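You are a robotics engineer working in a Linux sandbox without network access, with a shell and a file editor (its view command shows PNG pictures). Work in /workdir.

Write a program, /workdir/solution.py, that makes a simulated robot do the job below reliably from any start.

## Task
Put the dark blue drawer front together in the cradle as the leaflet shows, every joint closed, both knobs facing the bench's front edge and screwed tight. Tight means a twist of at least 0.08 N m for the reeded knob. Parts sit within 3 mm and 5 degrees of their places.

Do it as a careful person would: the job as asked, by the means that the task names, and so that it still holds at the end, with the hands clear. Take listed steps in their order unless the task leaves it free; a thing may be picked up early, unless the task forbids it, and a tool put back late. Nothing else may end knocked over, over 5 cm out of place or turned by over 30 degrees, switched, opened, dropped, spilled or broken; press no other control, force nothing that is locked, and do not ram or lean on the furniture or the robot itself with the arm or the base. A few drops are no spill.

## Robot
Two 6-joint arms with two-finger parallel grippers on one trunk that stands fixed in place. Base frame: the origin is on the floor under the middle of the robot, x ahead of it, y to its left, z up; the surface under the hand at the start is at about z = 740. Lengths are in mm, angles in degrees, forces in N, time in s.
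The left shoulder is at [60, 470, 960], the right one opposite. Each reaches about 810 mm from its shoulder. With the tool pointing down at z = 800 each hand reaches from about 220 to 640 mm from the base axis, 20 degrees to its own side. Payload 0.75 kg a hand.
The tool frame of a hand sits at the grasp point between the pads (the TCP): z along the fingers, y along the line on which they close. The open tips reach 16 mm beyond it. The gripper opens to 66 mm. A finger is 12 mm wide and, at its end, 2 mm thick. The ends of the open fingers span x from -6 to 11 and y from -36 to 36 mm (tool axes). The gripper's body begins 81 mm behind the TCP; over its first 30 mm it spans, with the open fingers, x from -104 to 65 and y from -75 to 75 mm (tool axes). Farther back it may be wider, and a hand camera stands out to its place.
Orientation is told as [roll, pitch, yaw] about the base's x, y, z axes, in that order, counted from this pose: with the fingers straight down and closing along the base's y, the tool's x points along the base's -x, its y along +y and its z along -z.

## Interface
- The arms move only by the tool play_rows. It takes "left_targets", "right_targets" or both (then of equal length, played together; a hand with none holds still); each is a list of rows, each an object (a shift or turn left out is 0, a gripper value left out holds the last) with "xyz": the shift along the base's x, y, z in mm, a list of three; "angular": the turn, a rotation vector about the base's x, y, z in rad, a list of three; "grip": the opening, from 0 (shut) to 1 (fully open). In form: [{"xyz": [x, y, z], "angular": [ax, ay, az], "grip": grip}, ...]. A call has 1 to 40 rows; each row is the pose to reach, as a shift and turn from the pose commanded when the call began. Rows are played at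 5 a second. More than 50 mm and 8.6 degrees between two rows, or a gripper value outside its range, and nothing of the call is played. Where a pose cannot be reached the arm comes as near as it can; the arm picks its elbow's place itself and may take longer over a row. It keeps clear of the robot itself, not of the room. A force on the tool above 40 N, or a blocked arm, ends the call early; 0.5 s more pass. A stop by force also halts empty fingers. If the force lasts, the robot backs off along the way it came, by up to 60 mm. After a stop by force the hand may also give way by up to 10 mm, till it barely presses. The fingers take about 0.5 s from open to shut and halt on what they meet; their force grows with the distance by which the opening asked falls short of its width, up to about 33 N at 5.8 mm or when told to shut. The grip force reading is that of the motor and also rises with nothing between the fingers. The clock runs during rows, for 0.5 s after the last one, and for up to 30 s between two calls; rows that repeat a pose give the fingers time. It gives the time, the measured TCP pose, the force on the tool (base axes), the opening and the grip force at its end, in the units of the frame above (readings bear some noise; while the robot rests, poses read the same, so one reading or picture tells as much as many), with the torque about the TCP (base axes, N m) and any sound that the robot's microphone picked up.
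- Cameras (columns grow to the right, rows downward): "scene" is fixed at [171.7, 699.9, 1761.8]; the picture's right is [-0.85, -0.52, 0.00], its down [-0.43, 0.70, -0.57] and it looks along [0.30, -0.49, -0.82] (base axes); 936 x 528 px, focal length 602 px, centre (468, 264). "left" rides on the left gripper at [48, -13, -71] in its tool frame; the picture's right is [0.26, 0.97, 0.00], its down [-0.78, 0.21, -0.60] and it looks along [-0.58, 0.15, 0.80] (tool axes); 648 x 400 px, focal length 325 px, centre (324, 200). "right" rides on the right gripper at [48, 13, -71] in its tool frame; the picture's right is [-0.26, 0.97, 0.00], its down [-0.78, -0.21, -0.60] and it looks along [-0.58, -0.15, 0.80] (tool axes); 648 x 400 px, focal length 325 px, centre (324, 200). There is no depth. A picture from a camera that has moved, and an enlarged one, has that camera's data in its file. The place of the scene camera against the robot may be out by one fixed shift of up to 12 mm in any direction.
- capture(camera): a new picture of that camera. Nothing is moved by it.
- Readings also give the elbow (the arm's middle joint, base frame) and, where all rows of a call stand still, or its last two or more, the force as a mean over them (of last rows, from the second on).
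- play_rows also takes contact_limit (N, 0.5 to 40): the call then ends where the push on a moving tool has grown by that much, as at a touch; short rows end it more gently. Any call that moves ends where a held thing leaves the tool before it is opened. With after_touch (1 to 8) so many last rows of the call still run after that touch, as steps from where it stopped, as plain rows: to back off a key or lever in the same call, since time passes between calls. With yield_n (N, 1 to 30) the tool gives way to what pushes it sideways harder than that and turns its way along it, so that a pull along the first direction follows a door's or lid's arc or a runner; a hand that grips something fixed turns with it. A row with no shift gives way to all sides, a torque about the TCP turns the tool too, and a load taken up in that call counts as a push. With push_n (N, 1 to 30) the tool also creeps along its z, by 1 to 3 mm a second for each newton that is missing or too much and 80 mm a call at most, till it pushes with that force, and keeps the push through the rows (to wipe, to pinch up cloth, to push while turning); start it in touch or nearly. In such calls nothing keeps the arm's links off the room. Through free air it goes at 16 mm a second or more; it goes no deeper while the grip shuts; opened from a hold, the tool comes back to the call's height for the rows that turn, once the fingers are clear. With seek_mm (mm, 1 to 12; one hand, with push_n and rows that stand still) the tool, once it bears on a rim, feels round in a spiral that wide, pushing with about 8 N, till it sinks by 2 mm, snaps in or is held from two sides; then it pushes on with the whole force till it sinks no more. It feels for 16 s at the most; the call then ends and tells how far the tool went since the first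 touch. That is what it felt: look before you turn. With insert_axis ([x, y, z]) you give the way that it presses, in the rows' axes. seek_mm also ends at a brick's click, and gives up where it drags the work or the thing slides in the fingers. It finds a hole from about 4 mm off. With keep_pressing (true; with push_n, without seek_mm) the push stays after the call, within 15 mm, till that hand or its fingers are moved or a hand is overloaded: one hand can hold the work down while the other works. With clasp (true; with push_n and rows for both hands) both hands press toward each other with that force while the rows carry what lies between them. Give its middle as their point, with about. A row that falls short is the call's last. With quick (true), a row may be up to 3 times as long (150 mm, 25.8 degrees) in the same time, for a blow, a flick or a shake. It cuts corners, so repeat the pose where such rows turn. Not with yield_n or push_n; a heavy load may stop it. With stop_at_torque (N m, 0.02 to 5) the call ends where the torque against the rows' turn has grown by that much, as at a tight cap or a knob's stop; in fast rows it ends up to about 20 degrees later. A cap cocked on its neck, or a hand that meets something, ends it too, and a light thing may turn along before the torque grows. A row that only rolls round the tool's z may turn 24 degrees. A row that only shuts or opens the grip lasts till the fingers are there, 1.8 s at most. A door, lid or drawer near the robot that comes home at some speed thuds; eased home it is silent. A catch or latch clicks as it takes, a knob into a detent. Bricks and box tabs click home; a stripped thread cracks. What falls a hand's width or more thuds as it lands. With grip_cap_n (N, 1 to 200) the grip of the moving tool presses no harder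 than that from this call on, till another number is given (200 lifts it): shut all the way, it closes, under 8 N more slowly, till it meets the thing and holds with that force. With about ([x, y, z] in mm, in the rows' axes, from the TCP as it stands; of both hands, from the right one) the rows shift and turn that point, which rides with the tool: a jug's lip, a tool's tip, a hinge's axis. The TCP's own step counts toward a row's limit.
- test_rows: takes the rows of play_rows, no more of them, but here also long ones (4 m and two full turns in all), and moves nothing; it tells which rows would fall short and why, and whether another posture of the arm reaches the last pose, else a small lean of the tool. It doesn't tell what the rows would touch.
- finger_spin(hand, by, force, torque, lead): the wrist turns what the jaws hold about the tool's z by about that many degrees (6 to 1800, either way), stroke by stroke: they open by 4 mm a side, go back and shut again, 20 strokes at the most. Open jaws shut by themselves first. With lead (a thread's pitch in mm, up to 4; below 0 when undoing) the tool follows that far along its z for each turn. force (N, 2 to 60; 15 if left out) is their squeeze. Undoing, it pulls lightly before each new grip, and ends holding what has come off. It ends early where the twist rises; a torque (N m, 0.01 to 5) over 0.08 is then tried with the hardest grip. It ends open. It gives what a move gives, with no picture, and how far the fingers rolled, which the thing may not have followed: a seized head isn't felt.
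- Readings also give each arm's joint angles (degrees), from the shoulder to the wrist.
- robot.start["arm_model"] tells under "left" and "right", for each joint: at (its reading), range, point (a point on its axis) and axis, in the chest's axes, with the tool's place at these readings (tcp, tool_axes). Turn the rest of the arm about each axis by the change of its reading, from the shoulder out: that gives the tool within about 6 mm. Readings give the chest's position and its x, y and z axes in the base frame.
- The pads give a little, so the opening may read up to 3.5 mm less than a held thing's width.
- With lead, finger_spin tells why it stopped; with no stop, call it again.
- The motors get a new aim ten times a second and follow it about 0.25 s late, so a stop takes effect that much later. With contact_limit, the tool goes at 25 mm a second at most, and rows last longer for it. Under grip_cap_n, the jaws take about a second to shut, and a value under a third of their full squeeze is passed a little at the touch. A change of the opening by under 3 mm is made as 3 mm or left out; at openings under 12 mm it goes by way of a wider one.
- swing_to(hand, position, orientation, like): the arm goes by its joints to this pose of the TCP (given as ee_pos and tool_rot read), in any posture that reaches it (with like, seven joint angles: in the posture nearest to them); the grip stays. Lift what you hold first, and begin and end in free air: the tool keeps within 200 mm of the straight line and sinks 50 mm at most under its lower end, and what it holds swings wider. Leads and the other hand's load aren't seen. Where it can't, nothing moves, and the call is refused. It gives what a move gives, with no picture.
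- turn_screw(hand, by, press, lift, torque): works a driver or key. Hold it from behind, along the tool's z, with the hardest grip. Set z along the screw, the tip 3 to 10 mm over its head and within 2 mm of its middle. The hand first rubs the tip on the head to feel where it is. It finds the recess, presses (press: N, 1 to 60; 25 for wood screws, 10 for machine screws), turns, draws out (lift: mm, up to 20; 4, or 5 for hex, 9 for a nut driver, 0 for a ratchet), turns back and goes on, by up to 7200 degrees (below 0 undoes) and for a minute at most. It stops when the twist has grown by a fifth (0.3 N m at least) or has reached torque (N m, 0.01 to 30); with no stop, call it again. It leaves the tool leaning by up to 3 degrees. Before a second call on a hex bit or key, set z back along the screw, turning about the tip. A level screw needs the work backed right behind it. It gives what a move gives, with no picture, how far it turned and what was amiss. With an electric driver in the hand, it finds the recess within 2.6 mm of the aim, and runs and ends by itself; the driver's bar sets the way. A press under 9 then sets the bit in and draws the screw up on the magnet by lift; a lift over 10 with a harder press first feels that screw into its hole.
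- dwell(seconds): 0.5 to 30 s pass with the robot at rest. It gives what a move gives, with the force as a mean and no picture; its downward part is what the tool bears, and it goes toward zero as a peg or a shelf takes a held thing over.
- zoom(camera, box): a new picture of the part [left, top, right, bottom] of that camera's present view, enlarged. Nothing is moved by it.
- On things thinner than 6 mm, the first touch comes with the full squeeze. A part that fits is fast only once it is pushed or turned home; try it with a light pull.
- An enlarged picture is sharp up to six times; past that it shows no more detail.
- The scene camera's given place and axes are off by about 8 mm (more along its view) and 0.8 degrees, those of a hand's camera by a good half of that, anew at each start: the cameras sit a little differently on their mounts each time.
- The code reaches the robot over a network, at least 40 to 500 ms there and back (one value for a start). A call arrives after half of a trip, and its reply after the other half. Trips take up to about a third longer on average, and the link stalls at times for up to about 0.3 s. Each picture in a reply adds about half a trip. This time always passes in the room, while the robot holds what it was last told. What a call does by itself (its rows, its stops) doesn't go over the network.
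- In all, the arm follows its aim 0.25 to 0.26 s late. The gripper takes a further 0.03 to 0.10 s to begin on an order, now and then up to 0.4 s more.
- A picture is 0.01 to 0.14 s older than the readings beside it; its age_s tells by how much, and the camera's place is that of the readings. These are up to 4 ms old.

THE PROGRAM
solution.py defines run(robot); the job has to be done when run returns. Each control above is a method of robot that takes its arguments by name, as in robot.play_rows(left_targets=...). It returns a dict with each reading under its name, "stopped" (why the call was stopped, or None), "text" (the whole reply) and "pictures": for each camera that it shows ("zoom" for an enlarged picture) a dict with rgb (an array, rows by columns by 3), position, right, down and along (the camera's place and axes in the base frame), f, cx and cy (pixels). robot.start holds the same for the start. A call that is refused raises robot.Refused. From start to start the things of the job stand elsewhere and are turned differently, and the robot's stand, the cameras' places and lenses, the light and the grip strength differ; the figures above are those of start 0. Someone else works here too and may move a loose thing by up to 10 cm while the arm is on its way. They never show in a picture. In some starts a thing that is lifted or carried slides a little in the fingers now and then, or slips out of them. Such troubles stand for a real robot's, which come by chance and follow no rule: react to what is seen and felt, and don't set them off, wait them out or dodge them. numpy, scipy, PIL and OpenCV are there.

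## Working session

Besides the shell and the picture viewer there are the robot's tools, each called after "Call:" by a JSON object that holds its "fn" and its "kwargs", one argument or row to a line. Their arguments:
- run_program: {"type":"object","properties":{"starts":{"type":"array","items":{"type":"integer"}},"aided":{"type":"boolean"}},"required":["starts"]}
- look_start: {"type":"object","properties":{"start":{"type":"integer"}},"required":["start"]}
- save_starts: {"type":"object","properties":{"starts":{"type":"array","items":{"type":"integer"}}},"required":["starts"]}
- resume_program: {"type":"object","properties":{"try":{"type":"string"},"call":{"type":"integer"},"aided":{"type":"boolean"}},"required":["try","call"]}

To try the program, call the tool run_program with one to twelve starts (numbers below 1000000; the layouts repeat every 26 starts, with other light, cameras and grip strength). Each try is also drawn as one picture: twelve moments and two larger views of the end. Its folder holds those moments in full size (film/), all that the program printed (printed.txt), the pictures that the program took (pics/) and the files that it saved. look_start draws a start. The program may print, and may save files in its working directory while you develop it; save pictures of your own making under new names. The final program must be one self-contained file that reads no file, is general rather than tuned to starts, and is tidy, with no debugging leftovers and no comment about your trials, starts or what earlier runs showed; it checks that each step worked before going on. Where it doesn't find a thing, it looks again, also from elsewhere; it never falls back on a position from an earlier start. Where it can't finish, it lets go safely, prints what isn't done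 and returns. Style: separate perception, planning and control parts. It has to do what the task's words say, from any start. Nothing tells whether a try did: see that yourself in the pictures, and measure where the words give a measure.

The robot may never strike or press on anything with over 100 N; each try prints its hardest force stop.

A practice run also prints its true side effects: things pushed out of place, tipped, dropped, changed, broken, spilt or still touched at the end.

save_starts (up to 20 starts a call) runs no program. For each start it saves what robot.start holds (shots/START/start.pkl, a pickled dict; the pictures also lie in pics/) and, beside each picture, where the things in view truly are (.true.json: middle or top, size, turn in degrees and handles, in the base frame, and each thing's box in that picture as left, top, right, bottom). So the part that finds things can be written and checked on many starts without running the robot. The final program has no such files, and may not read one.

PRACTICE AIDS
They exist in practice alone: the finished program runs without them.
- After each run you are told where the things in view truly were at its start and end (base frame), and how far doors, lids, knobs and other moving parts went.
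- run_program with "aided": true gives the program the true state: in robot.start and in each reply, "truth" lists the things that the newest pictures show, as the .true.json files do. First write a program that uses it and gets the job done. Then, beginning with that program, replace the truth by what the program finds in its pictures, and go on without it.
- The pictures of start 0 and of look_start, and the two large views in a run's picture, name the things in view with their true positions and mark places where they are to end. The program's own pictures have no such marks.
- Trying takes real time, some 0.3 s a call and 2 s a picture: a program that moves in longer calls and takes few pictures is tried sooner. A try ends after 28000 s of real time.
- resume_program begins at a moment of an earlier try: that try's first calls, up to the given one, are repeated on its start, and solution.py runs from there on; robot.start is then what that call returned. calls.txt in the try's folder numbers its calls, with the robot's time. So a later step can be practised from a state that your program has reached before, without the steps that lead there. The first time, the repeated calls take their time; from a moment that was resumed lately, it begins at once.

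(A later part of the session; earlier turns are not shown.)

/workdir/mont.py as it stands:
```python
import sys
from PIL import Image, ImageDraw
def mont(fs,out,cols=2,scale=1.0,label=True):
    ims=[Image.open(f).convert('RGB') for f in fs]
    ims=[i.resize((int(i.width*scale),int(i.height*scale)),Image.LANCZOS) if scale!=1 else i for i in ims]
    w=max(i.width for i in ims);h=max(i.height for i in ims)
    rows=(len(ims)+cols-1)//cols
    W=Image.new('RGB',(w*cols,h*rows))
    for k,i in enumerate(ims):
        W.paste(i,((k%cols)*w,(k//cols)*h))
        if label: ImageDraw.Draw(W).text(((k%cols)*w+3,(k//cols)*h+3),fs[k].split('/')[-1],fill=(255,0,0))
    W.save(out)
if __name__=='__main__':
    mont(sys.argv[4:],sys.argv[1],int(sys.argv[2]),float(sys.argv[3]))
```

```bash
cd /workdir && sed -n '1,420p' dev/g_plan.py
```

```text
# ======================================================================================
# Planning: keeping clear of things
# ======================================================================================

USUAL_LOW = np.array([-95, -52, 30, -163, 18, -165]) * DEG
USUAL_HIGH = np.array([97, 62, 165, 163, 108, 165]) * DEG
STRETCH = np.array([6, 6, 3, 6, 6, 6]) * DEG
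LEVERS = np.array([750, 750, 550, 330, 350, 200])
AT_WORK, IN_TRANSIT = np.array([7.0, 0.4, -1.0, 0.0]), np.array([25.0, 18.0, 15.0, 55.0])
RANDOM = np.random.default_rng(0)


def strain(q):
    """A cost that grows from 0 to 1 for each joint that nears an end of its usual range."""
    return (np.clip(1 - np.minimum(q - USUAL_LOW, USUAL_HIGH - q) / (22 * DEG), 0, 1) ** 2).sum()


def exposure(points):
    """A cost for holding a part so that, if it slips out, it falls far, off the bench or out of reach."""
    x, _, z = points.mean(0)
    overhang = BENCH_FRONT + 40 - points[:, 0].min()
    return max(abs(x - 460) - 100, 0) / 40 + max(z - 870, 0) / 150 + max(overhang, 0) / 80


def joint_path(start, waypoints, stride):
    """Joint angles for rows that pass some waypoints, with about `stride` mm between them."""
    path = []
    for end in waypoints:
        count = int(np.linalg.norm((end - start) * LEVERS) / stride) + 1
        path += [start + (end - start) * k / count for k in range(1, count + 1)] + [end]
        start = end
    return path


def block_distances(points, blocks):
    """The distance of each point from the nearest of some blocks (axes, centres and half sizes)."""
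    axes, centres, halves = blocks
    beyond = np.abs((points - centres[:, None]) @ axes) - halves[:, None]
    outside = np.maximum(beyond, 0)
    return (np.sqrt(np.einsum("bpk,bpk->bp", outside, outside)) + np.minimum(beyond.max(2), 0)).min(0)


def stacked(placed):
    """The blocks of some (pose, blocks) pairs as three arrays."""
    rows = [(T[:3, :3], apply(T, centre), half) for T, blocks in placed for centre, half in blocks]
    return [np.array(column) for column in zip(*rows)]


class Arm:
    """An arm at true joint angles q, with its opening and the kind of thing that it holds at `hold`."""

    LINKS = np.array([(1 - t, t, 0) for t in (0.4, 0.6, 0.8, 1)]
                     + [(0, 1 - t, t) for t in (0.17, 0.33, 0.5, 0.67, 0.83)])
    LINK_RADIUS, SHOULDER_RADIUS, LEAST_REACH = 48.0, 125.0, 70.0

    def __init__(self, hand, q, shift, opening, kind=None, hold=None):
        self.hand, self.q, self.shift, self.opening, self.kind, self.hold = hand, q, shift, opening, kind, hold
        self.posture = Posture(hand, q)
        self.tool = shifted(self.posture.tool, shift)

    def at(self, q):
        return Arm(self.hand, q, self.shift, self.opening, self.kind, self.hold)

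    def reaching(self, tool, slack=0.0):
        """The arm with its tool at this pose, or None if that is out of its usual range."""
        q = joint_angles(self.hand, shifted(tool, -self.shift))
        if q is None or (q < USUAL_LOW - slack).any() or (q > USUAL_HIGH + slack).any():
            return None
        return self.at(q)

    def holding(self, opening, kind=None, hold=None):
        return Arm(self.hand, self.q, self.shift, opening, kind, hold)

    def balls(self):
        """Centres and radii that cover the links, the hand, the fingers and the load, and where these start."""
        joints = np.array([self.posture.shoulder, self.posture.elbow, self.posture.wrist]) + self.shift
        spheres = HAND_SPHERES[self.hand]
        local = [spheres[:, :3]] + [probes + side * self.opening / 2 * EY for side, probes in FINGER_PROBES.items()]
        centres = np.vstack([self.LINKS @ joints, apply(self.tool, np.vstack(local))])
        starts = [0, len(self.LINKS) + len(spheres), len(centres)]
        load = apply(self.tool @ self.hold, self.kind.probes) if self.kind else [1e4 * (EX + EZ)]
        centres = np.vstack([centres, load])
        radii = np.zeros(len(centres))
        radii[:starts[1]] = np.r_[np.full(len(self.LINKS), self.LINK_RADIUS), spheres[:, 3]]
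        return centres, radii, starts

    def from_itself(self):
        """How far the hand and its load are from the robot's own body, and the wrist from being over the shoulder."""
        (centres, radii, starts), posture, links = self.balls, self.posture, len(self.LINKS)
        outer = np.r_[starts[1] - 4:starts[1], starts[2]:len(centres)]
        from_links = (cdist(centres[outer], centres[:links - 1]).min(1) - radii[outer]).min() - self.LINK_RADIUS
        from_shoulder = np.linalg.norm(centres - posture.shoulder, axis=1) - self.SHOULDER_RADIUS
        from_trunk = np.minimum(from_shoulder, centres[:, 0])
        reach = (posture.wrist - posture.shoulder) @ cross(posture.axes[1], EZ)
        return min(from_links, (from_trunk - radii)[links:].min(), reach - self.LEAST_REACH)

    def from_arm(self, arm):
        """The distance of each of this arm's balls from another arm and its load."""
        centres, radii, starts = arm.balls
        distances = (cdist(self.balls[0], centres[:starts[2]]) - np.maximum(radii[:starts[2]], 4)).min(1)
        distances[:self.balls[2][1]] -= 6
        if arm.kind:
            load = stacked([(arm.tool @ arm.hold, arm.kind.blocks)])
            distances = np.minimum(distances, block_distances(self.balls[0], load))
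        return distances


class Room:
    """What stands still round the work: the robot's stand, the bench with its ends, and the leaflet."""

    YS = np.arange(-1000.0, 1001, 20)
    FLOOR = [PLATFORM, (np.array([BENCH_FRONT + 500, 0, BENCH_Z - 50]), np.array([500, 1500, 50]))]

    def __init__(self, middle, leaflet=None, used=None):
        """Where the leaflet isn't known, the bench counts as free only as far back as the points `used` lie on it."""
        self.middle, self.margins = middle, 2
        self.back = np.full(len(self.YS), 520.0 if leaflet is None else 790.0)
        self.placed = [(np.eye(4), self.FLOOR)] + [(leaflet, LEAFLET.blocks)] * (leaflet is not None)
        if leaflet is None and used is not None:
            aside = np.maximum(np.abs(self.YS[:, None] - used[:, 1]) - 60, 0)
            self.back = np.maximum((used[:, 0] + 15 - 0.5 * aside).max(1), np.median(used[:, 0]) + 60)

    def widen(self):
        """Gives up half of the margin that is kept from the leaflet, or from where it may be; twice at most."""
        if self.margins:
            self.margins, self.back = self.margins - 1, self.back + 10
            self.placed[1:] = [(T @ pose(None, 10 * EX), blocks) for T, blocks in self.placed[1:]]

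    def within(self, points):
        """How far some points are from the ends and the back of the free space."""
        x, y, z = points.T
        behind = 0.9 * (np.interp(y, self.YS, self.back) - x) + 0.45 * (z - BENCH_Z)
        return np.minimum(760 - np.abs(y - self.middle), np.maximum(behind, z - 1030))


class Workspace:
    """What the arms must keep clear of: the room, the things and each other."""

    def __init__(self, things, arms, room):
        """things maps each thing that isn't held to its pose."""
        self.things, self.arms, self.room = things, arms, room
        self.blocks = stacked(room.placed + [(T, thing.kind.blocks) for thing, T in things.items()])

    def with_thing(self, thing, T=None):
        """The same with a thing put elsewhere, or taken away."""
        things = {t: P for t, P in {**self.things, thing: T}.items() if P is not None}
        return Workspace(things, self.arms, self.room)

    def with_arms(self, *arms):
        return Workspace(self.things, arms, self.room)

    def clearance(self, arm):
        """The free distance round an arm's body, its fingers and its load, and how far over the bench the load is."""
        centres, radii, starts = arm.balls
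        free = np.minimum(block_distances(centres, self.blocks), self.room.within(centres))
        for near in self.arms:
            if near.hand != arm.hand:
                free = np.minimum(free, arm.from_arm(near))
        clear = np.minimum.reduceat(free - radii, starts)
        clear[0] = min(clear[0], arm.from_itself() + 10)
        return np.r_[clear, centres[starts[2]:, 0].mean() - BENCH_FRONT if arm.kind else np.inf]

    def along(self, arm, tools, need, slack=0.0):
        """The arm at each of some tool poses and its least clearance; None if one is out of reach or too tight."""
        arms = []
        for tool in tools:
            there = arm.reaching(tool, slack)
            if there is None or arms and np.abs(there.q - arms[-1].q).max() > 2:
                return None
            arms.append(there)
        least = np.full(4, np.inf)
        for step in arms:
            least = np.minimum(least, self.clearance(step))
            if (least < need).any():
                return None
        return arms, least

    def stroke(self, arm):
        """The angles of the last joint between which the hand can roll freely, in the clockwise order."""
        ends, need = [], min(18, self.clearance(arm)[0] - 1)
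        for step in np.array([-1, 1]) * SIDE[arm.hand] * 6 * DEG:
            q = arm.q
            while abs(q[5] + step) < 168 * DEG and self.clearance(arm.at(q + step * np.eye(6)[5]))[0] > need:
                q = q + step * np.eye(6)[5]
            ends.append(q[5])
        return ends

    def _share_free(self, arm, start, end, need):
        """The share of a straight move of the joints that is free."""
        length, done, safe = np.abs(end - start) @ LEVERS + 1e-6, 0.0, 0.0
        while True:
            spare = (self.clearance(arm.at(start + done * (end - start))) - need).min()
            if spare < 0:
                return safe
            if done == 1:
                return 1.0
            safe, done = done, min(1.0, done + max(1.5 * spare, 20) / length)

    def route(self, arm, goal):
        """Joint angles that lead the arm to the goal by free straight moves, or None."""
        need = np.minimum(IN_TRANSIT, np.minimum(self.clearance(arm), self.clearance(arm.at(goal))) - 2)
        if self._share_free(arm, arm.q, goal, need) == 1:
            return [goal]
        routes = itertools.takewhile(bool, (self._detour(arm, goal, need) for _ in range(5 if arm.kind else 2)))
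        return min(routes, key=lambda route: self._risk(arm, route), default=None)

    @staticmethod
    def _risk(arm, route):
        """A cost for a route's length, the more so where the load is exposed."""
        steps = [arm.at(q) for q in joint_path(arm.q, route, 50)]
        return sum(1 + exposure(apply(step.tool @ arm.hold, arm.kind.probes)) if arm.kind else 1 for step in steps)

    def _detour(self, arm, goal, need):
        """A way round what is in between, found by growing a random tree from each end."""
        trees = [[[arm.q]], [[goal]]]
        for count in range(600):
            width = min(0.15 + count / 150, 1) * np.array([0.6, 0.6, 0.6, 1.2, 0.7, 1.5])
            target = arm.q + RANDOM.random() * (goal - arm.q) + width * (RANDOM.normal(size=6) - (0, 0.6, 0.3, 0, 0, 0))
            target, paths = np.clip(target, USUAL_LOW, USUAL_HIGH), {}
            for k in (count % 2, 1 - count % 2):
                path = min(trees[k], key=lambda nodes: np.abs(nodes[-1] - target) @ LEVERS)
                share = self._share_free(arm, path[-1], target, need)
                if share < 1:
                    share *= 0.8
                target = path[-1] + share * (target - path[-1])
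                paths[k] = path + [target]
                if share > 0.05:
                    trees[k].append(paths[k])
            if share == 1:
                return self._shortened(arm, paths[0] + paths[1][-2::-1], need)[1:]
        return None

    def _shortened(self, arm, path, need):
        for _ in range(4):
            k = 1
            while k < len(path) - 1:
                before, after = path[k - 1], path[k + 1]
                eased = (path[k] + (before + after) / 2) / 2
                if self._share_free(arm, before, after, need) == 1:
                    del path[k]
                    continue
                if self._share_free(arm, before, eased, need) == self._share_free(arm, eased, after, need) == 1:
                    path[k] = eased
                k += 1
        return path


# ======================================================================================
# Planning: grasps
# ======================================================================================


class Grasp:
    """A way to hold a part: the tool's pose in the part's axes, the way in, the part's width there and a cost."""

    squared = None

    def __init__(self, tool, into, width, cost, planned=True):
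        self.tool, self.hold, self.into, self.width, self.cost = tool, inverse(tool), into, width, cost
        self.opening, self.planned = min(width + 18, FULL_OPENING), planned

    @property
    def swivels(self):
        """Whether this is a hold on a panel's stud, round which the panel turns easily."""
        return self.width < 6

    def measured(self, hold):
        """The same grasp with the part where it truly sits in the hand."""
        return Grasp(inverse(hold), self.into, self.width, self.cost, False)

    def turned(self, turn):
        """The grasp that a turn of the part's axes makes of this one."""
        return Grasp(turn @ self.tool, turn[:3, :3] @ self.into, self.width, self.cost, self.planned)

    def askew(self, angle):
        """This grasp with the pads at an angle to the part; as they shut, it becomes the grasp `squared`."""
        spot = self.tool @ pose(None, (3.5, 0, 8))
        grasp = self.turned(spot @ pose(rot_x(angle)) @ inverse(spot))
        grasp.squared, grasp.cost = self, self.cost + 1 + 4 * abs(angle)
        return grasp

    def approach(self, T):
        """The tool's poses on a part at T, and on the way out from there; a level way out soon bends up."""
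        way = -T[:3, :3] @ unit(self.into + self.tool[:3, 2])
        level = abs(way[2]) < 0.15 and self.width < 45
        return [shifted(T @ self.tool, by) for by in (0, 20 * way, 22 * way + 45 * EZ if level else 48 * way)]


def pinches(centre, into, closing, room, width, leans, cost=0.0, off_axis=3.5):
    """Grasps on a spot, with fingertips that go `room` beyond it, leaning about the line on which they close."""
    grasps = []
    for flip, lean in itertools.product((-1, 1), {sign * lean * DEG for lean in leans for sign in (-1, 1)}):
        R = rotation(lean * closing) @ axes_from(into, flip * closing)
        beyond = min((room - 5 * abs(np.sin(lean))) / np.cos(lean), 14)
        grasps.append(Grasp(pose(R, centre - R @ (off_axis, 0, 16 - beyond)), into, width, cost + 0.8 * lean ** 2))
    return grasps


def rail_grasps():
    grasps = []
    for s, y in itertools.product((-1, 1), (0, -28, 28)):
        grasps += pinches(np.array([0, y, s * 9]), -s * EZ, EX, 13, 20, (0, 15, 30, 45), abs(y) / 50)
        grasps += pinches(y * EY, -s * EX, EZ, 7.5, 45, (0, 20, 35), abs(y) / 50)
    return grasps


def upright_grasps():
    grasps = []
    for s in (-1, 1):
        for z in (0, -18, 18):
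            grasps += pinches(z * EZ, -s * EX, EY, 7.5, 45, (0, 15, 27, 40), abs(z) / 100)
        grasps += pinches(s * 30 * EZ, -s * EZ, EX, 12, 20, (0, 20, 40, 55, 70))
    return grasps


def panel_grasps():
    grasps = []
    for turn in np.arange(0, 180, 22.5) * DEG:
        grasps += pinches(-11.4 * EX, EX, rot_x(turn) @ EY, 6.4, 5, (0, 15, 28, 40, 47))
    for s in (-1, 1):
        grasps += pinches(s * 43 * EZ, -s * EZ, EX, 12, 8, (0, 20, 35, 50))
    return grasps


def knob_grasps():
    """Grasps on the rim of the cap: from its top, from the side of the foot, and across a knob that has toppled."""
    grasps = pinches(-22 * EX, -EZ, EY, 9, KNOB_WIDTH, (0, 15, 30), 1, 0)
    for closing in (rot_x(turn * DEG) @ EY for turn in range(0, 180, 30)):
        grasps += pinches(-22 * EX, EX, closing, 9, KNOB_WIDTH, (0, 20, 35, 43), 0, 0)
        grasps += pinches(-21 * EX, -EX, closing, 6, KNOB_WIDTH, (0, 20, 35), 0.5, 0)
    return grasps


GRASPS = {"rail": rail_grasps(), "upright": upright_grasps(), "panel": panel_grasps(), "knob": knob_grasps()}
KNOB_GRIP = 28.5
STEADYING_GRASPS = [grasp for y in range(-160, 161, 40)
                    for grasp in pinches(np.array([0, y, -9]), EZ, EX, 13, 20, (0, 20, 35, 45, 55))]
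SCREWING_GRASPS = [Grasp(pose(axes_from(EX, rot_x(turn * DEG) @ EY), -KNOB_GRIP * EX), EX, KNOB_WIDTH, 0)
                   for turn in range(0, 360, 30)]


# ======================================================================================
# Planning: how a part gets to its place
# ======================================================================================


class Slot:
    """A place of the finished front: a pose on another slot's part, reached by going along `way`.

    On its way the part goes into something at each of its entries: a distance from home, with the direction
    in which the fit is close there. The parts in the slots `guides` lead it, a push takes it as far as `stop`,
    and a knob is then started on its thread by way of `rolls`.
    """

    def __init__(self, title, kind, base, offset, entries, guides=(), way=-EZ, stop=0.0):
        self.title, self.kind, self.base, self.offset, self.way = title, kind, base, offset, way
        self.entries, self.depth, self.guides, self.stop = entries, max(entries, default=0), guides, stop
        self.thing, self.fast, self.rolls = None, False, [roll * DEG for roll in (30, 60, 90) if kind is KNOB]
        self.family = "upright" if kind in (STILE, MUNTIN) else kind.name

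    def nominal(self, cradle):
        """The part's pose in the finished front, for a cradle at this pose."""
        return self.base.nominal(cradle) @ self.offset if self.base else cradle

    def leading_points(self):
        """The points of the part that enter first."""
        ahead = self.kind.probes @ (self.way @ self.offset[:3, :3])
        return self.kind.probes[ahead > ahead.max() - 1]

    def raised(self, lift):
        """The part's pose on its base when it is still so far from home."""
        return shifted(self.offset, -lift * self.way)

    def staging(self):
        """The part's pose on its base at the end of its way through free air."""
        return shifted(self.raised(self.depth + 12), (25 + 25 * self.way[0]) * EZ)

    def socket(self, poses):
        """The pose that the base would have if the guides, whose poses are given by thing, stood on it exactly."""
        if not self.guides:
            return poses(self.base.thing)
        points = np.array([(0, y, z) for z in (-60, 60) for y in (-12, 12)])
        return best_fit(np.vstack([apply(slot.offset, points) for slot in self.guides]),
                        np.vstack([apply(poses(slot.thing), points) for slot in self.guides]),
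                        np.tile([0.1, 0.1, 1, 1], len(self.guides)))

    def grooved(self, lift):
        """Whether the slot's tenons are well in their groove so far from home; the work then leans with the hand."""
        return TENON in self.entries and lift < TENON - 5

    def upright_socket(self, poses, cradle):
        """The socket as it would be if the work stood upright."""
        upright = self.base.nominal(cradle)
        T = inverse(upright) @ self.socket(poses)
        return upright @ pose(rot_x(rotation_vector(T[:3, :3])[0]), T[:3, 3] * (0, 1, 1))

    def nudges(self, entry):
        """The shifts with which to try an entry, one after the other."""
        close = self.entries[entry]
        return [a * close + b * cross(self.way, close)
                for a, b in ((0, 0), (0, 0), (0, 0), (1.6, 0), (-1.6, 0), (0, 1.6), (0, -1.6), (3, 0), (-3, 0))]


def assembly():
    """The leaflet's steps, each a list of slots; the first slot is the cradle itself."""
    height, mortise = (RAIL_HEIGHT + UPRIGHT_HEIGHT) / 2, {TENON: EX, TENON - GROOVE: EY}
    cradle = Slot("cradle", CRADLE, None, None, {})
    rail = Slot("bottom rail", RAIL, cradle, pose(None, (PLATE + RAIL_HEIGHT / 2) * EZ), {22: EX})
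    stiles = [Slot(hand + " stile", STILE, rail, pose(rot_z(np.pi * (s < 0)), (0, -s * STILE_Y, height)), mortise)
              for hand, s in SIDE.items()]
    muntin = Slot("muntin", MUNTIN, rail, pose(None, height * EZ), mortise)
    panels = [Slot(hand + " panel", PANEL, rail, pose(None, (0, -s * PANEL_Y, height)), {129: EY, 109: EX},
                   [stile, muntin]) for (hand, s), stile in zip(SIDE.items(), stiles)]
    top = Slot("top rail", RAIL, rail, shifted(HALF_TURN_X, 2 * height * EZ), mortise, stiles + [muntin])
    knobs = [Slot(hand + " knob", KNOB, panel, pose(None, -4 * EX), {STUD: EZ}, way=EX, stop=THREAD - 1)
             for hand, panel in zip(SIDE, panels)]
    return [[cradle], [rail], stiles, [muntin], panels, [top], knobs]
```

```bash
cd /workdir && sed -n '420,700p' dev/g_plan.py
```

```text
    return [[cradle], [rail], stiles, [muntin], panels, [top], knobs]


class Option:
    """A way to do something with one hand, and what it costs."""

    def __init__(self, cost, arm, grasp, **details):
        self.cost, self.arm, self.grasp = cost, arm, grasp
        self.__dict__.update(details)


def cheapest(options):
    return min((option for option in options if option), key=lambda option: option.cost, default=None)


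def effort(arms, clear):
    """The cost of some postures and of their least clearance."""
    return max(strain(arm.q) for arm in arms) + 1.5 * np.exp(-(clear[0] - AT_WORK[0]) / 12)


class Planner:
    """Chooses hands, grasps and meeting places for one part that is to go into one slot."""

    def __init__(self, space, thing, slot=None, avoid=()):
        self.space, self.arms = space.with_arms(*avoid).with_thing(thing), {arm.hand: arm for arm in space.arms}
        self.thing, self.slot, self.grasps, self.start = thing, slot, GRASPS[thing.family], space.things.get(thing)

    def reach(self, hand, grasp, T, slack=0.0):
        """Going in to the part at T with open fingers, or out again. Fingers that have held it are clear of it."""
        arm, tools = self.arms[hand].holding(grasp.opening), grasp.approach(T)
        if not arm.reaching(tools[0], slack):
            return None
        space = self.space.with_thing(self.thing, T) if grasp.planned else self.space
        going = space.along(arm, tools, AT_WORK, slack)
        return going and Option(grasp.cost + effort(*going), going[0][-1], grasp, at=going[0][0])

    def pick(self, hand, grasp, T, slack=0.0):
        """Taking the part from where it rests at T."""
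        option = self.reach(hand, grasp, T, slack)
        lifting = option and self.space.along(option.at.holding(grasp.width, self.thing.kind, grasp.hold),
                                              [shifted(T @ grasp.tool, 45 * EZ)], AT_WORK, slack)
        if not lifting:
            return None
        option.cost += max(strain(lifting[0][0].q) - strain(option.at.q), 0)
        return option

    def put(self, hand, grasp, slack=0.0):
        """The best way to bring the part home in this grasp; `turn` is the symmetry that it uses."""
        slot, options = self.slot, []
        if slot.kind is KNOB and grasp.tool[0, 2] < np.cos(28 * DEG):
            return None
        arm, base = self.arms[hand].holding(grasp.width, slot.kind, grasp.hold), self.space.things[slot.base.thing]
        poses = [slot.offset, slot.staging(), slot.raised(slot.depth / 2), slot.raised(slot.depth + 12)]
        poses += [slot.offset @ pose(rot_x(roll)) for roll in slot.rolls]
        for turn in slot.kind.symmetries:
            tools = [base @ T @ turn @ grasp.tool for T in poses]
            going = self.space.along(arm, tools, AT_WORK - (0, 0, np.inf, 0), slack)
            leaving = going and self.reach(hand, grasp, base @ poses[-1 if slot.kind is KNOB else 0] @ turn, slack)
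            if leaving:
                options.append(Option(max(effort(*going), leaving.cost - grasp.cost), going[0][1], grasp, turn=turn))
        return cheapest(options)

    def puts(self):
        """The ways to bring the part home, by hand and grasp; stretched if there are no others."""
        for slack in (0, STRETCH / 2) if self.slot else ():
            options = list(filter(None, (self.put(hand, grasp, slack) for hand in SIDE for grasp in self.grasps)))
            if options:
                return {(option.arm.hand, option.grasp): option for option in options}
        return {}

    def picks(self, stretching=True):
        """The ways to take the part from where it is, cheapest first; stretched or askew if there are no others."""
        options = [self.pick(hand, grasp, self.start) for hand in SIDE for grasp in self.grasps]
        if stretching and not any(options):
            options = [self.pick(hand, grasp.askew(angle * DEG), self.start, STRETCH)
                       for hand in SIDE for grasp in self.grasps for angle in (0, -7, 7, -14, 14)]
        return sorted(filter(None, options), key=lambda option: option.cost)

    def direct(self, picks):
        """The best of some picks after which the same hand can put the part home."""
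        return cheapest(Option(pick.cost + self.puts[key].cost, pick.arm, pick.grasp) for pick in picks
                        if (key := (pick.arm.hand, pick.grasp.squared or pick.grasp)) in self.puts)

    def best_pick(self):
        """The pick that leads home best: directly, through the other hand, or else by way of the bench."""
        picks = self.picks()
        options = [self.direct(picks)]
        if not options[0] or options[0].cost > 2:
            for hand in SIDE:
                for pick in [pick for pick in picks if pick.arm.hand == hand][:8]:
                    meeting = self.handover(pick.arm, pick.grasp.squared or pick.grasp, 200)
                    if meeting:
                        options.append(Option(0.5 + pick.cost + meeting.cost, pick.arm, pick.grasp))
        return cheapest(options) or cheapest(Option(pick.cost + 6, pick.arm, pick.grasp) for pick in picks)

    def handover(self, arm, grasp, tries=1200):
        """Where the part, held by an arm in this grasp, can pass to the other hand in a grasp that leads home.

        A knob that only this hand can put home passes all the same, to be laid down the right way up.
        """
        hand, kind, meetings = arm.hand, self.thing.kind, []
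        takers = [put for (taker, _), put in self.puts.items() if taker != hand]
        if not takers and kind is KNOB:
            takers = self.puts.values()
        takers = sorted((put for put in takers if not put.grasp.swivels and self._compatible(hand, grasp, put.grasp)),
                        key=lambda put: put.cost + put.grasp.cost)[:10]
        giver, taker = arm.holding(grasp.width, kind, grasp.hold), self.arms[other(hand)]
        for _ in range(tries * bool(takers)):
            R = axes_from(RANDOM.normal((0.3, 0.7 * SIDE[hand], -0.5), 0.4), RANDOM.normal(size=3))
            T = pose(R @ grasp.hold[:3, :3], RANDOM.uniform((335, -110, 860), (470, 110, 1060)))
            first = giver.reaching(T @ grasp.tool)
            over_front = max(T[0, 3] + 80 - self.space.things[self.slot.base.thing][0, 3], 0)
            risk = 0.6 * exposure(apply(T, kind.probes)) + over_front / 100
            for put in takers if first else ():
                second = taker.reaching(T @ put.grasp.tool)
                if second:
                    ways = np.abs(first.q - arm.q) + np.abs(second.q - put.arm.q) * (put.arm.hand != hand)
                    cost = put.cost + put.grasp.cost + strain(first.q) + strain(second.q) + risk + ways @ LEVERS / 3000
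                    meetings.append(Option(cost, first, put.grasp, pose=T))
        for meeting in sorted(meetings, key=lambda option: option.cost)[:60]:
            T, taking = meeting.pose, meeting.grasp
            if (self.space.clearance(meeting.arm) < IN_TRANSIT + 5).any():
                continue
            space = self.space.with_arms(meeting.arm)
            coming = space.along(taker.holding(taking.opening), taking.approach(T), AT_WORK + (3, 4, 0, 0))
            holder = coming and coming[0][0].holding(taking.width)
            if coming and self.space.with_arms(holder).along(giver.holding(grasp.opening), grasp.approach(T), AT_WORK):
                return meeting
        return None

    def _compatible(self, hand, grasp, taking):
        """Whether two hands can be on the part in these grasps at once."""
        def points(hand, grasp):
            tips = [probes + side * grasp.opening / 2 * EY for side, probes in FINGER_PROBES.items()]
            balls = np.vstack([HAND_SPHERES[hand] + (0, 0, 0, 7)] + [np.c_[tip, np.full(len(tip), 7)] for tip in tips])
            return apply(grasp.tool, balls[:, :3]), balls[:, 3]

        (a, ra), (b, rb) = points(hand, grasp), points(other(hand), taking)
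        return (cdist(a, b) - ra[:, None] - rb).min() > 3

    def regrasp(self):
        """A hold on the part, which stands in its slot, in which it can be brought home."""
        options = []
        for (hand, _), put in self.puts.items():
            option = self.reach(hand, put.grasp.turned(put.turn), self.start, 4 * DEG)
            options.append(option and Option(option.cost + put.cost, option.arm, option.grasp))
        return cheapest(options)

    def resting_place(self, hand, grasp, is_bare):
        """Where to lay the part down so that it is out of the way and easy to take; with less care if need be."""
        kind, options = self.thing.kind, []
        others = [column[len(Room.FLOOR):] for column in self.space.blocks]
        for count in range(24000):
            careless = count > 14000
            if careless and options or sum(option.cost < 1.6 + len(options) / 40 for option in options) >= 4:
                break
            attitude = kind.rests[count % len(kind.rests)]
            place = RANDOM.uniform((BENCH_FRONT + 25, -560, 0), (640, 560, 8 * careless))
            T = pose(rot_z(RANDOM.uniform(-np.pi, np.pi)) @ attitude,
                     place + (0, self.space.room.middle, BENCH_Z - (kind.shape.points @ attitude[2]).min()))
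            points = apply(T, kind.probes)
            if not is_bare(points) or block_distances(points, others).min() < (8 if careless else 22):
                continue
            down = self.pick(hand, grasp, T, 8 * DEG * careless)
            if down:
                options.append(Option(down.cost + self.onward_cost(T) + abs(place[1]) / 800, down.arm, grasp, pose=T))
        return cheapest(options)

    def onward_cost(self, T):
        """What it costs to go on with the part from where it rests at T: home if that can be, or else a step nearer."""
        picks = filter(None, (self.pick(*key, T) for key in self.puts or itertools.product(SIDE, self.grasps)))
        onward = (self.direct if self.slot else cheapest)(picks)
        if onward:
            return onward.cost
        ways = {tuple(grasp.into) for _, grasp in self.puts}
        grasps = [grasp for grasp in self.grasps if tuple(grasp.into) in ways]
        return 5 if any(self.pick(hand, grasp, T) for hand in SIDE for grasp in grasps) else 7


def rail_hold(space, rail, hand, y, avoid=()):
    """How a hand can take hold of the top rail of the front, near a given y."""
    planner = Planner(space, rail, None, avoid)
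    options = [option for grasp in STEADYING_GRASPS if (option := planner.reach(hand, grasp, planner.start))]
    for option in options:
        option.cost += abs(option.at.tool[1, 3] - y) / 150
    return cheapest(options)


def screwing(space, slot, rail, cradle):
    """How to screw a slot's knob tight: an option for the hand that turns it, and one for the other on the top rail."""
    panel = slot.base.nominal(cradle)
    planner, turners = Planner(space.with_thing(slot.base.thing, panel), slot.thing), []
    for hand, grasp in itertools.product(SIDE, SCREWING_GRASPS):
        option = planner.reach(hand, grasp, panel @ slot.raised(THREAD / 2), 8 * DEG)
        if option:
            start, end = planner.space.stroke(option.at)
            option.cost += 3 - abs(end - start) + 0.3 * abs(option.at.q[5] - (start + end) / 2)
            option.sweep = [option.at.at(np.r_[option.at.q[:5], roll]) for roll in np.linspace(start, end, 7)]
            turners.append(option)
    plans = []
    for turner in filter(None, (cheapest(option for option in turners if option.arm.hand == hand) for hand in SIDE)):
        holder = rail_hold(space, rail, other(turner.arm.hand), turner.at.tool[1, 3] + 30, turner.sweep + [turner.arm])
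        plans.append((turner.cost + (holder.cost if holder else 6), turner, holder))
    return min(plans, key=lambda plan: plan[0])[1:] if plans else (None, None)


def built(space, slots, cradle):
    """The workspace as it will be when some more slots are filled."""
    for slot in slots:
        if not slot.thing:
            space = space.with_thing(Thing(slot.title, slot.family, slot.kind), slot.nominal(cradle))
    return space


def shut_in(space, thing, slots, cradle):
    """Whether a loose part lies where some slots are, or would be hard to take once they are filled."""
    T = space.things[thing]
    places = stacked([(shifted(slot.nominal(cradle), lift * EZ), slot.kind.blocks)
                      for slot in slots for lift in (0, 30)])
    if block_distances(apply(T, thing.kind.probes), places).min() < 8:
        return True
    later = cheapest(Planner(built(space, slots, cradle), thing).picks(stretching=False))
    if later and later.cost < 1.5:
        return False
    now = cheapest(Planner(space, thing).picks())
    return bool(now) and (not later or later.cost > now.cost + 0.5)


def obstacles(space, thing):
    """The loose parts without which a part could be taken."""
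    T = space.things[thing]
    return [part for part, there in space.things.items() if part is not thing and not part.placed
            and gap(there, T)[0] < 320 and Planner(space.with_thing(part), thing).picks()]


def viewpoint(space, arm, mount, points, hidden, facing=None, across=None, nearest=130, suits=None):
    """A posture from which the arm's camera sees some points.

    hidden(arm, eye) tells the share of them that is hidden. The camera stands within 50 degrees of the
    direction `facing`, and rather at a right angle to the direction `across`; `suits` can rule directions out.
    """
    centre, options = points.mean(0), []
    aim = rot_x(-12 * DEG)
    for _ in range(2500):
        direction, distance = unit(RANDOM.normal(size=3)), nearest * RANDOM.uniform(1, 1.8) ** 2
        direction[2] = abs(direction[2])
        if facing is not None:
            direction = unit(facing + 0.75 * direction)
        camera = pose(axes_from(-direction, RANDOM.normal(size=3)) @ aim, centre + distance * direction)
        there = (not suits or suits(direction)) and arm.reaching(camera @ inverse(mount))
        if there:
            cost = distance / 200 + strain(there.q) + np.abs(there.q - arm.q) @ LEVERS / 2500
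            cost += direction[2] ** 2 + (0 if across is None else 1.5 * (direction @ across) ** 2)
            options.append(Option(cost, there, None, eye=camera[:3, 3]))
    best = None
    for option in sorted(options, key=lambda option: option.cost):
        if best and option.cost > best.cost:
            break
        if (space.clearance(option.arm) > IN_TRANSIT + 3).all():
            option.cost += 4 * hidden(option.arm, option.eye)
            best = cheapest([best, option])
    return best and best.arm
```

```bash
cd /workdir && d=runs/033_start199; python3 mont.py /tmp/m.png 1 1 $d/look0292.jpg $d/look0295.jpg $d/look0309.jpg; python3 mont.py /tmp/n.png 1 1 $d/look0313.jpg $d/look0316.jpg $d/look0306.jpg
```

```text
(no output)
```

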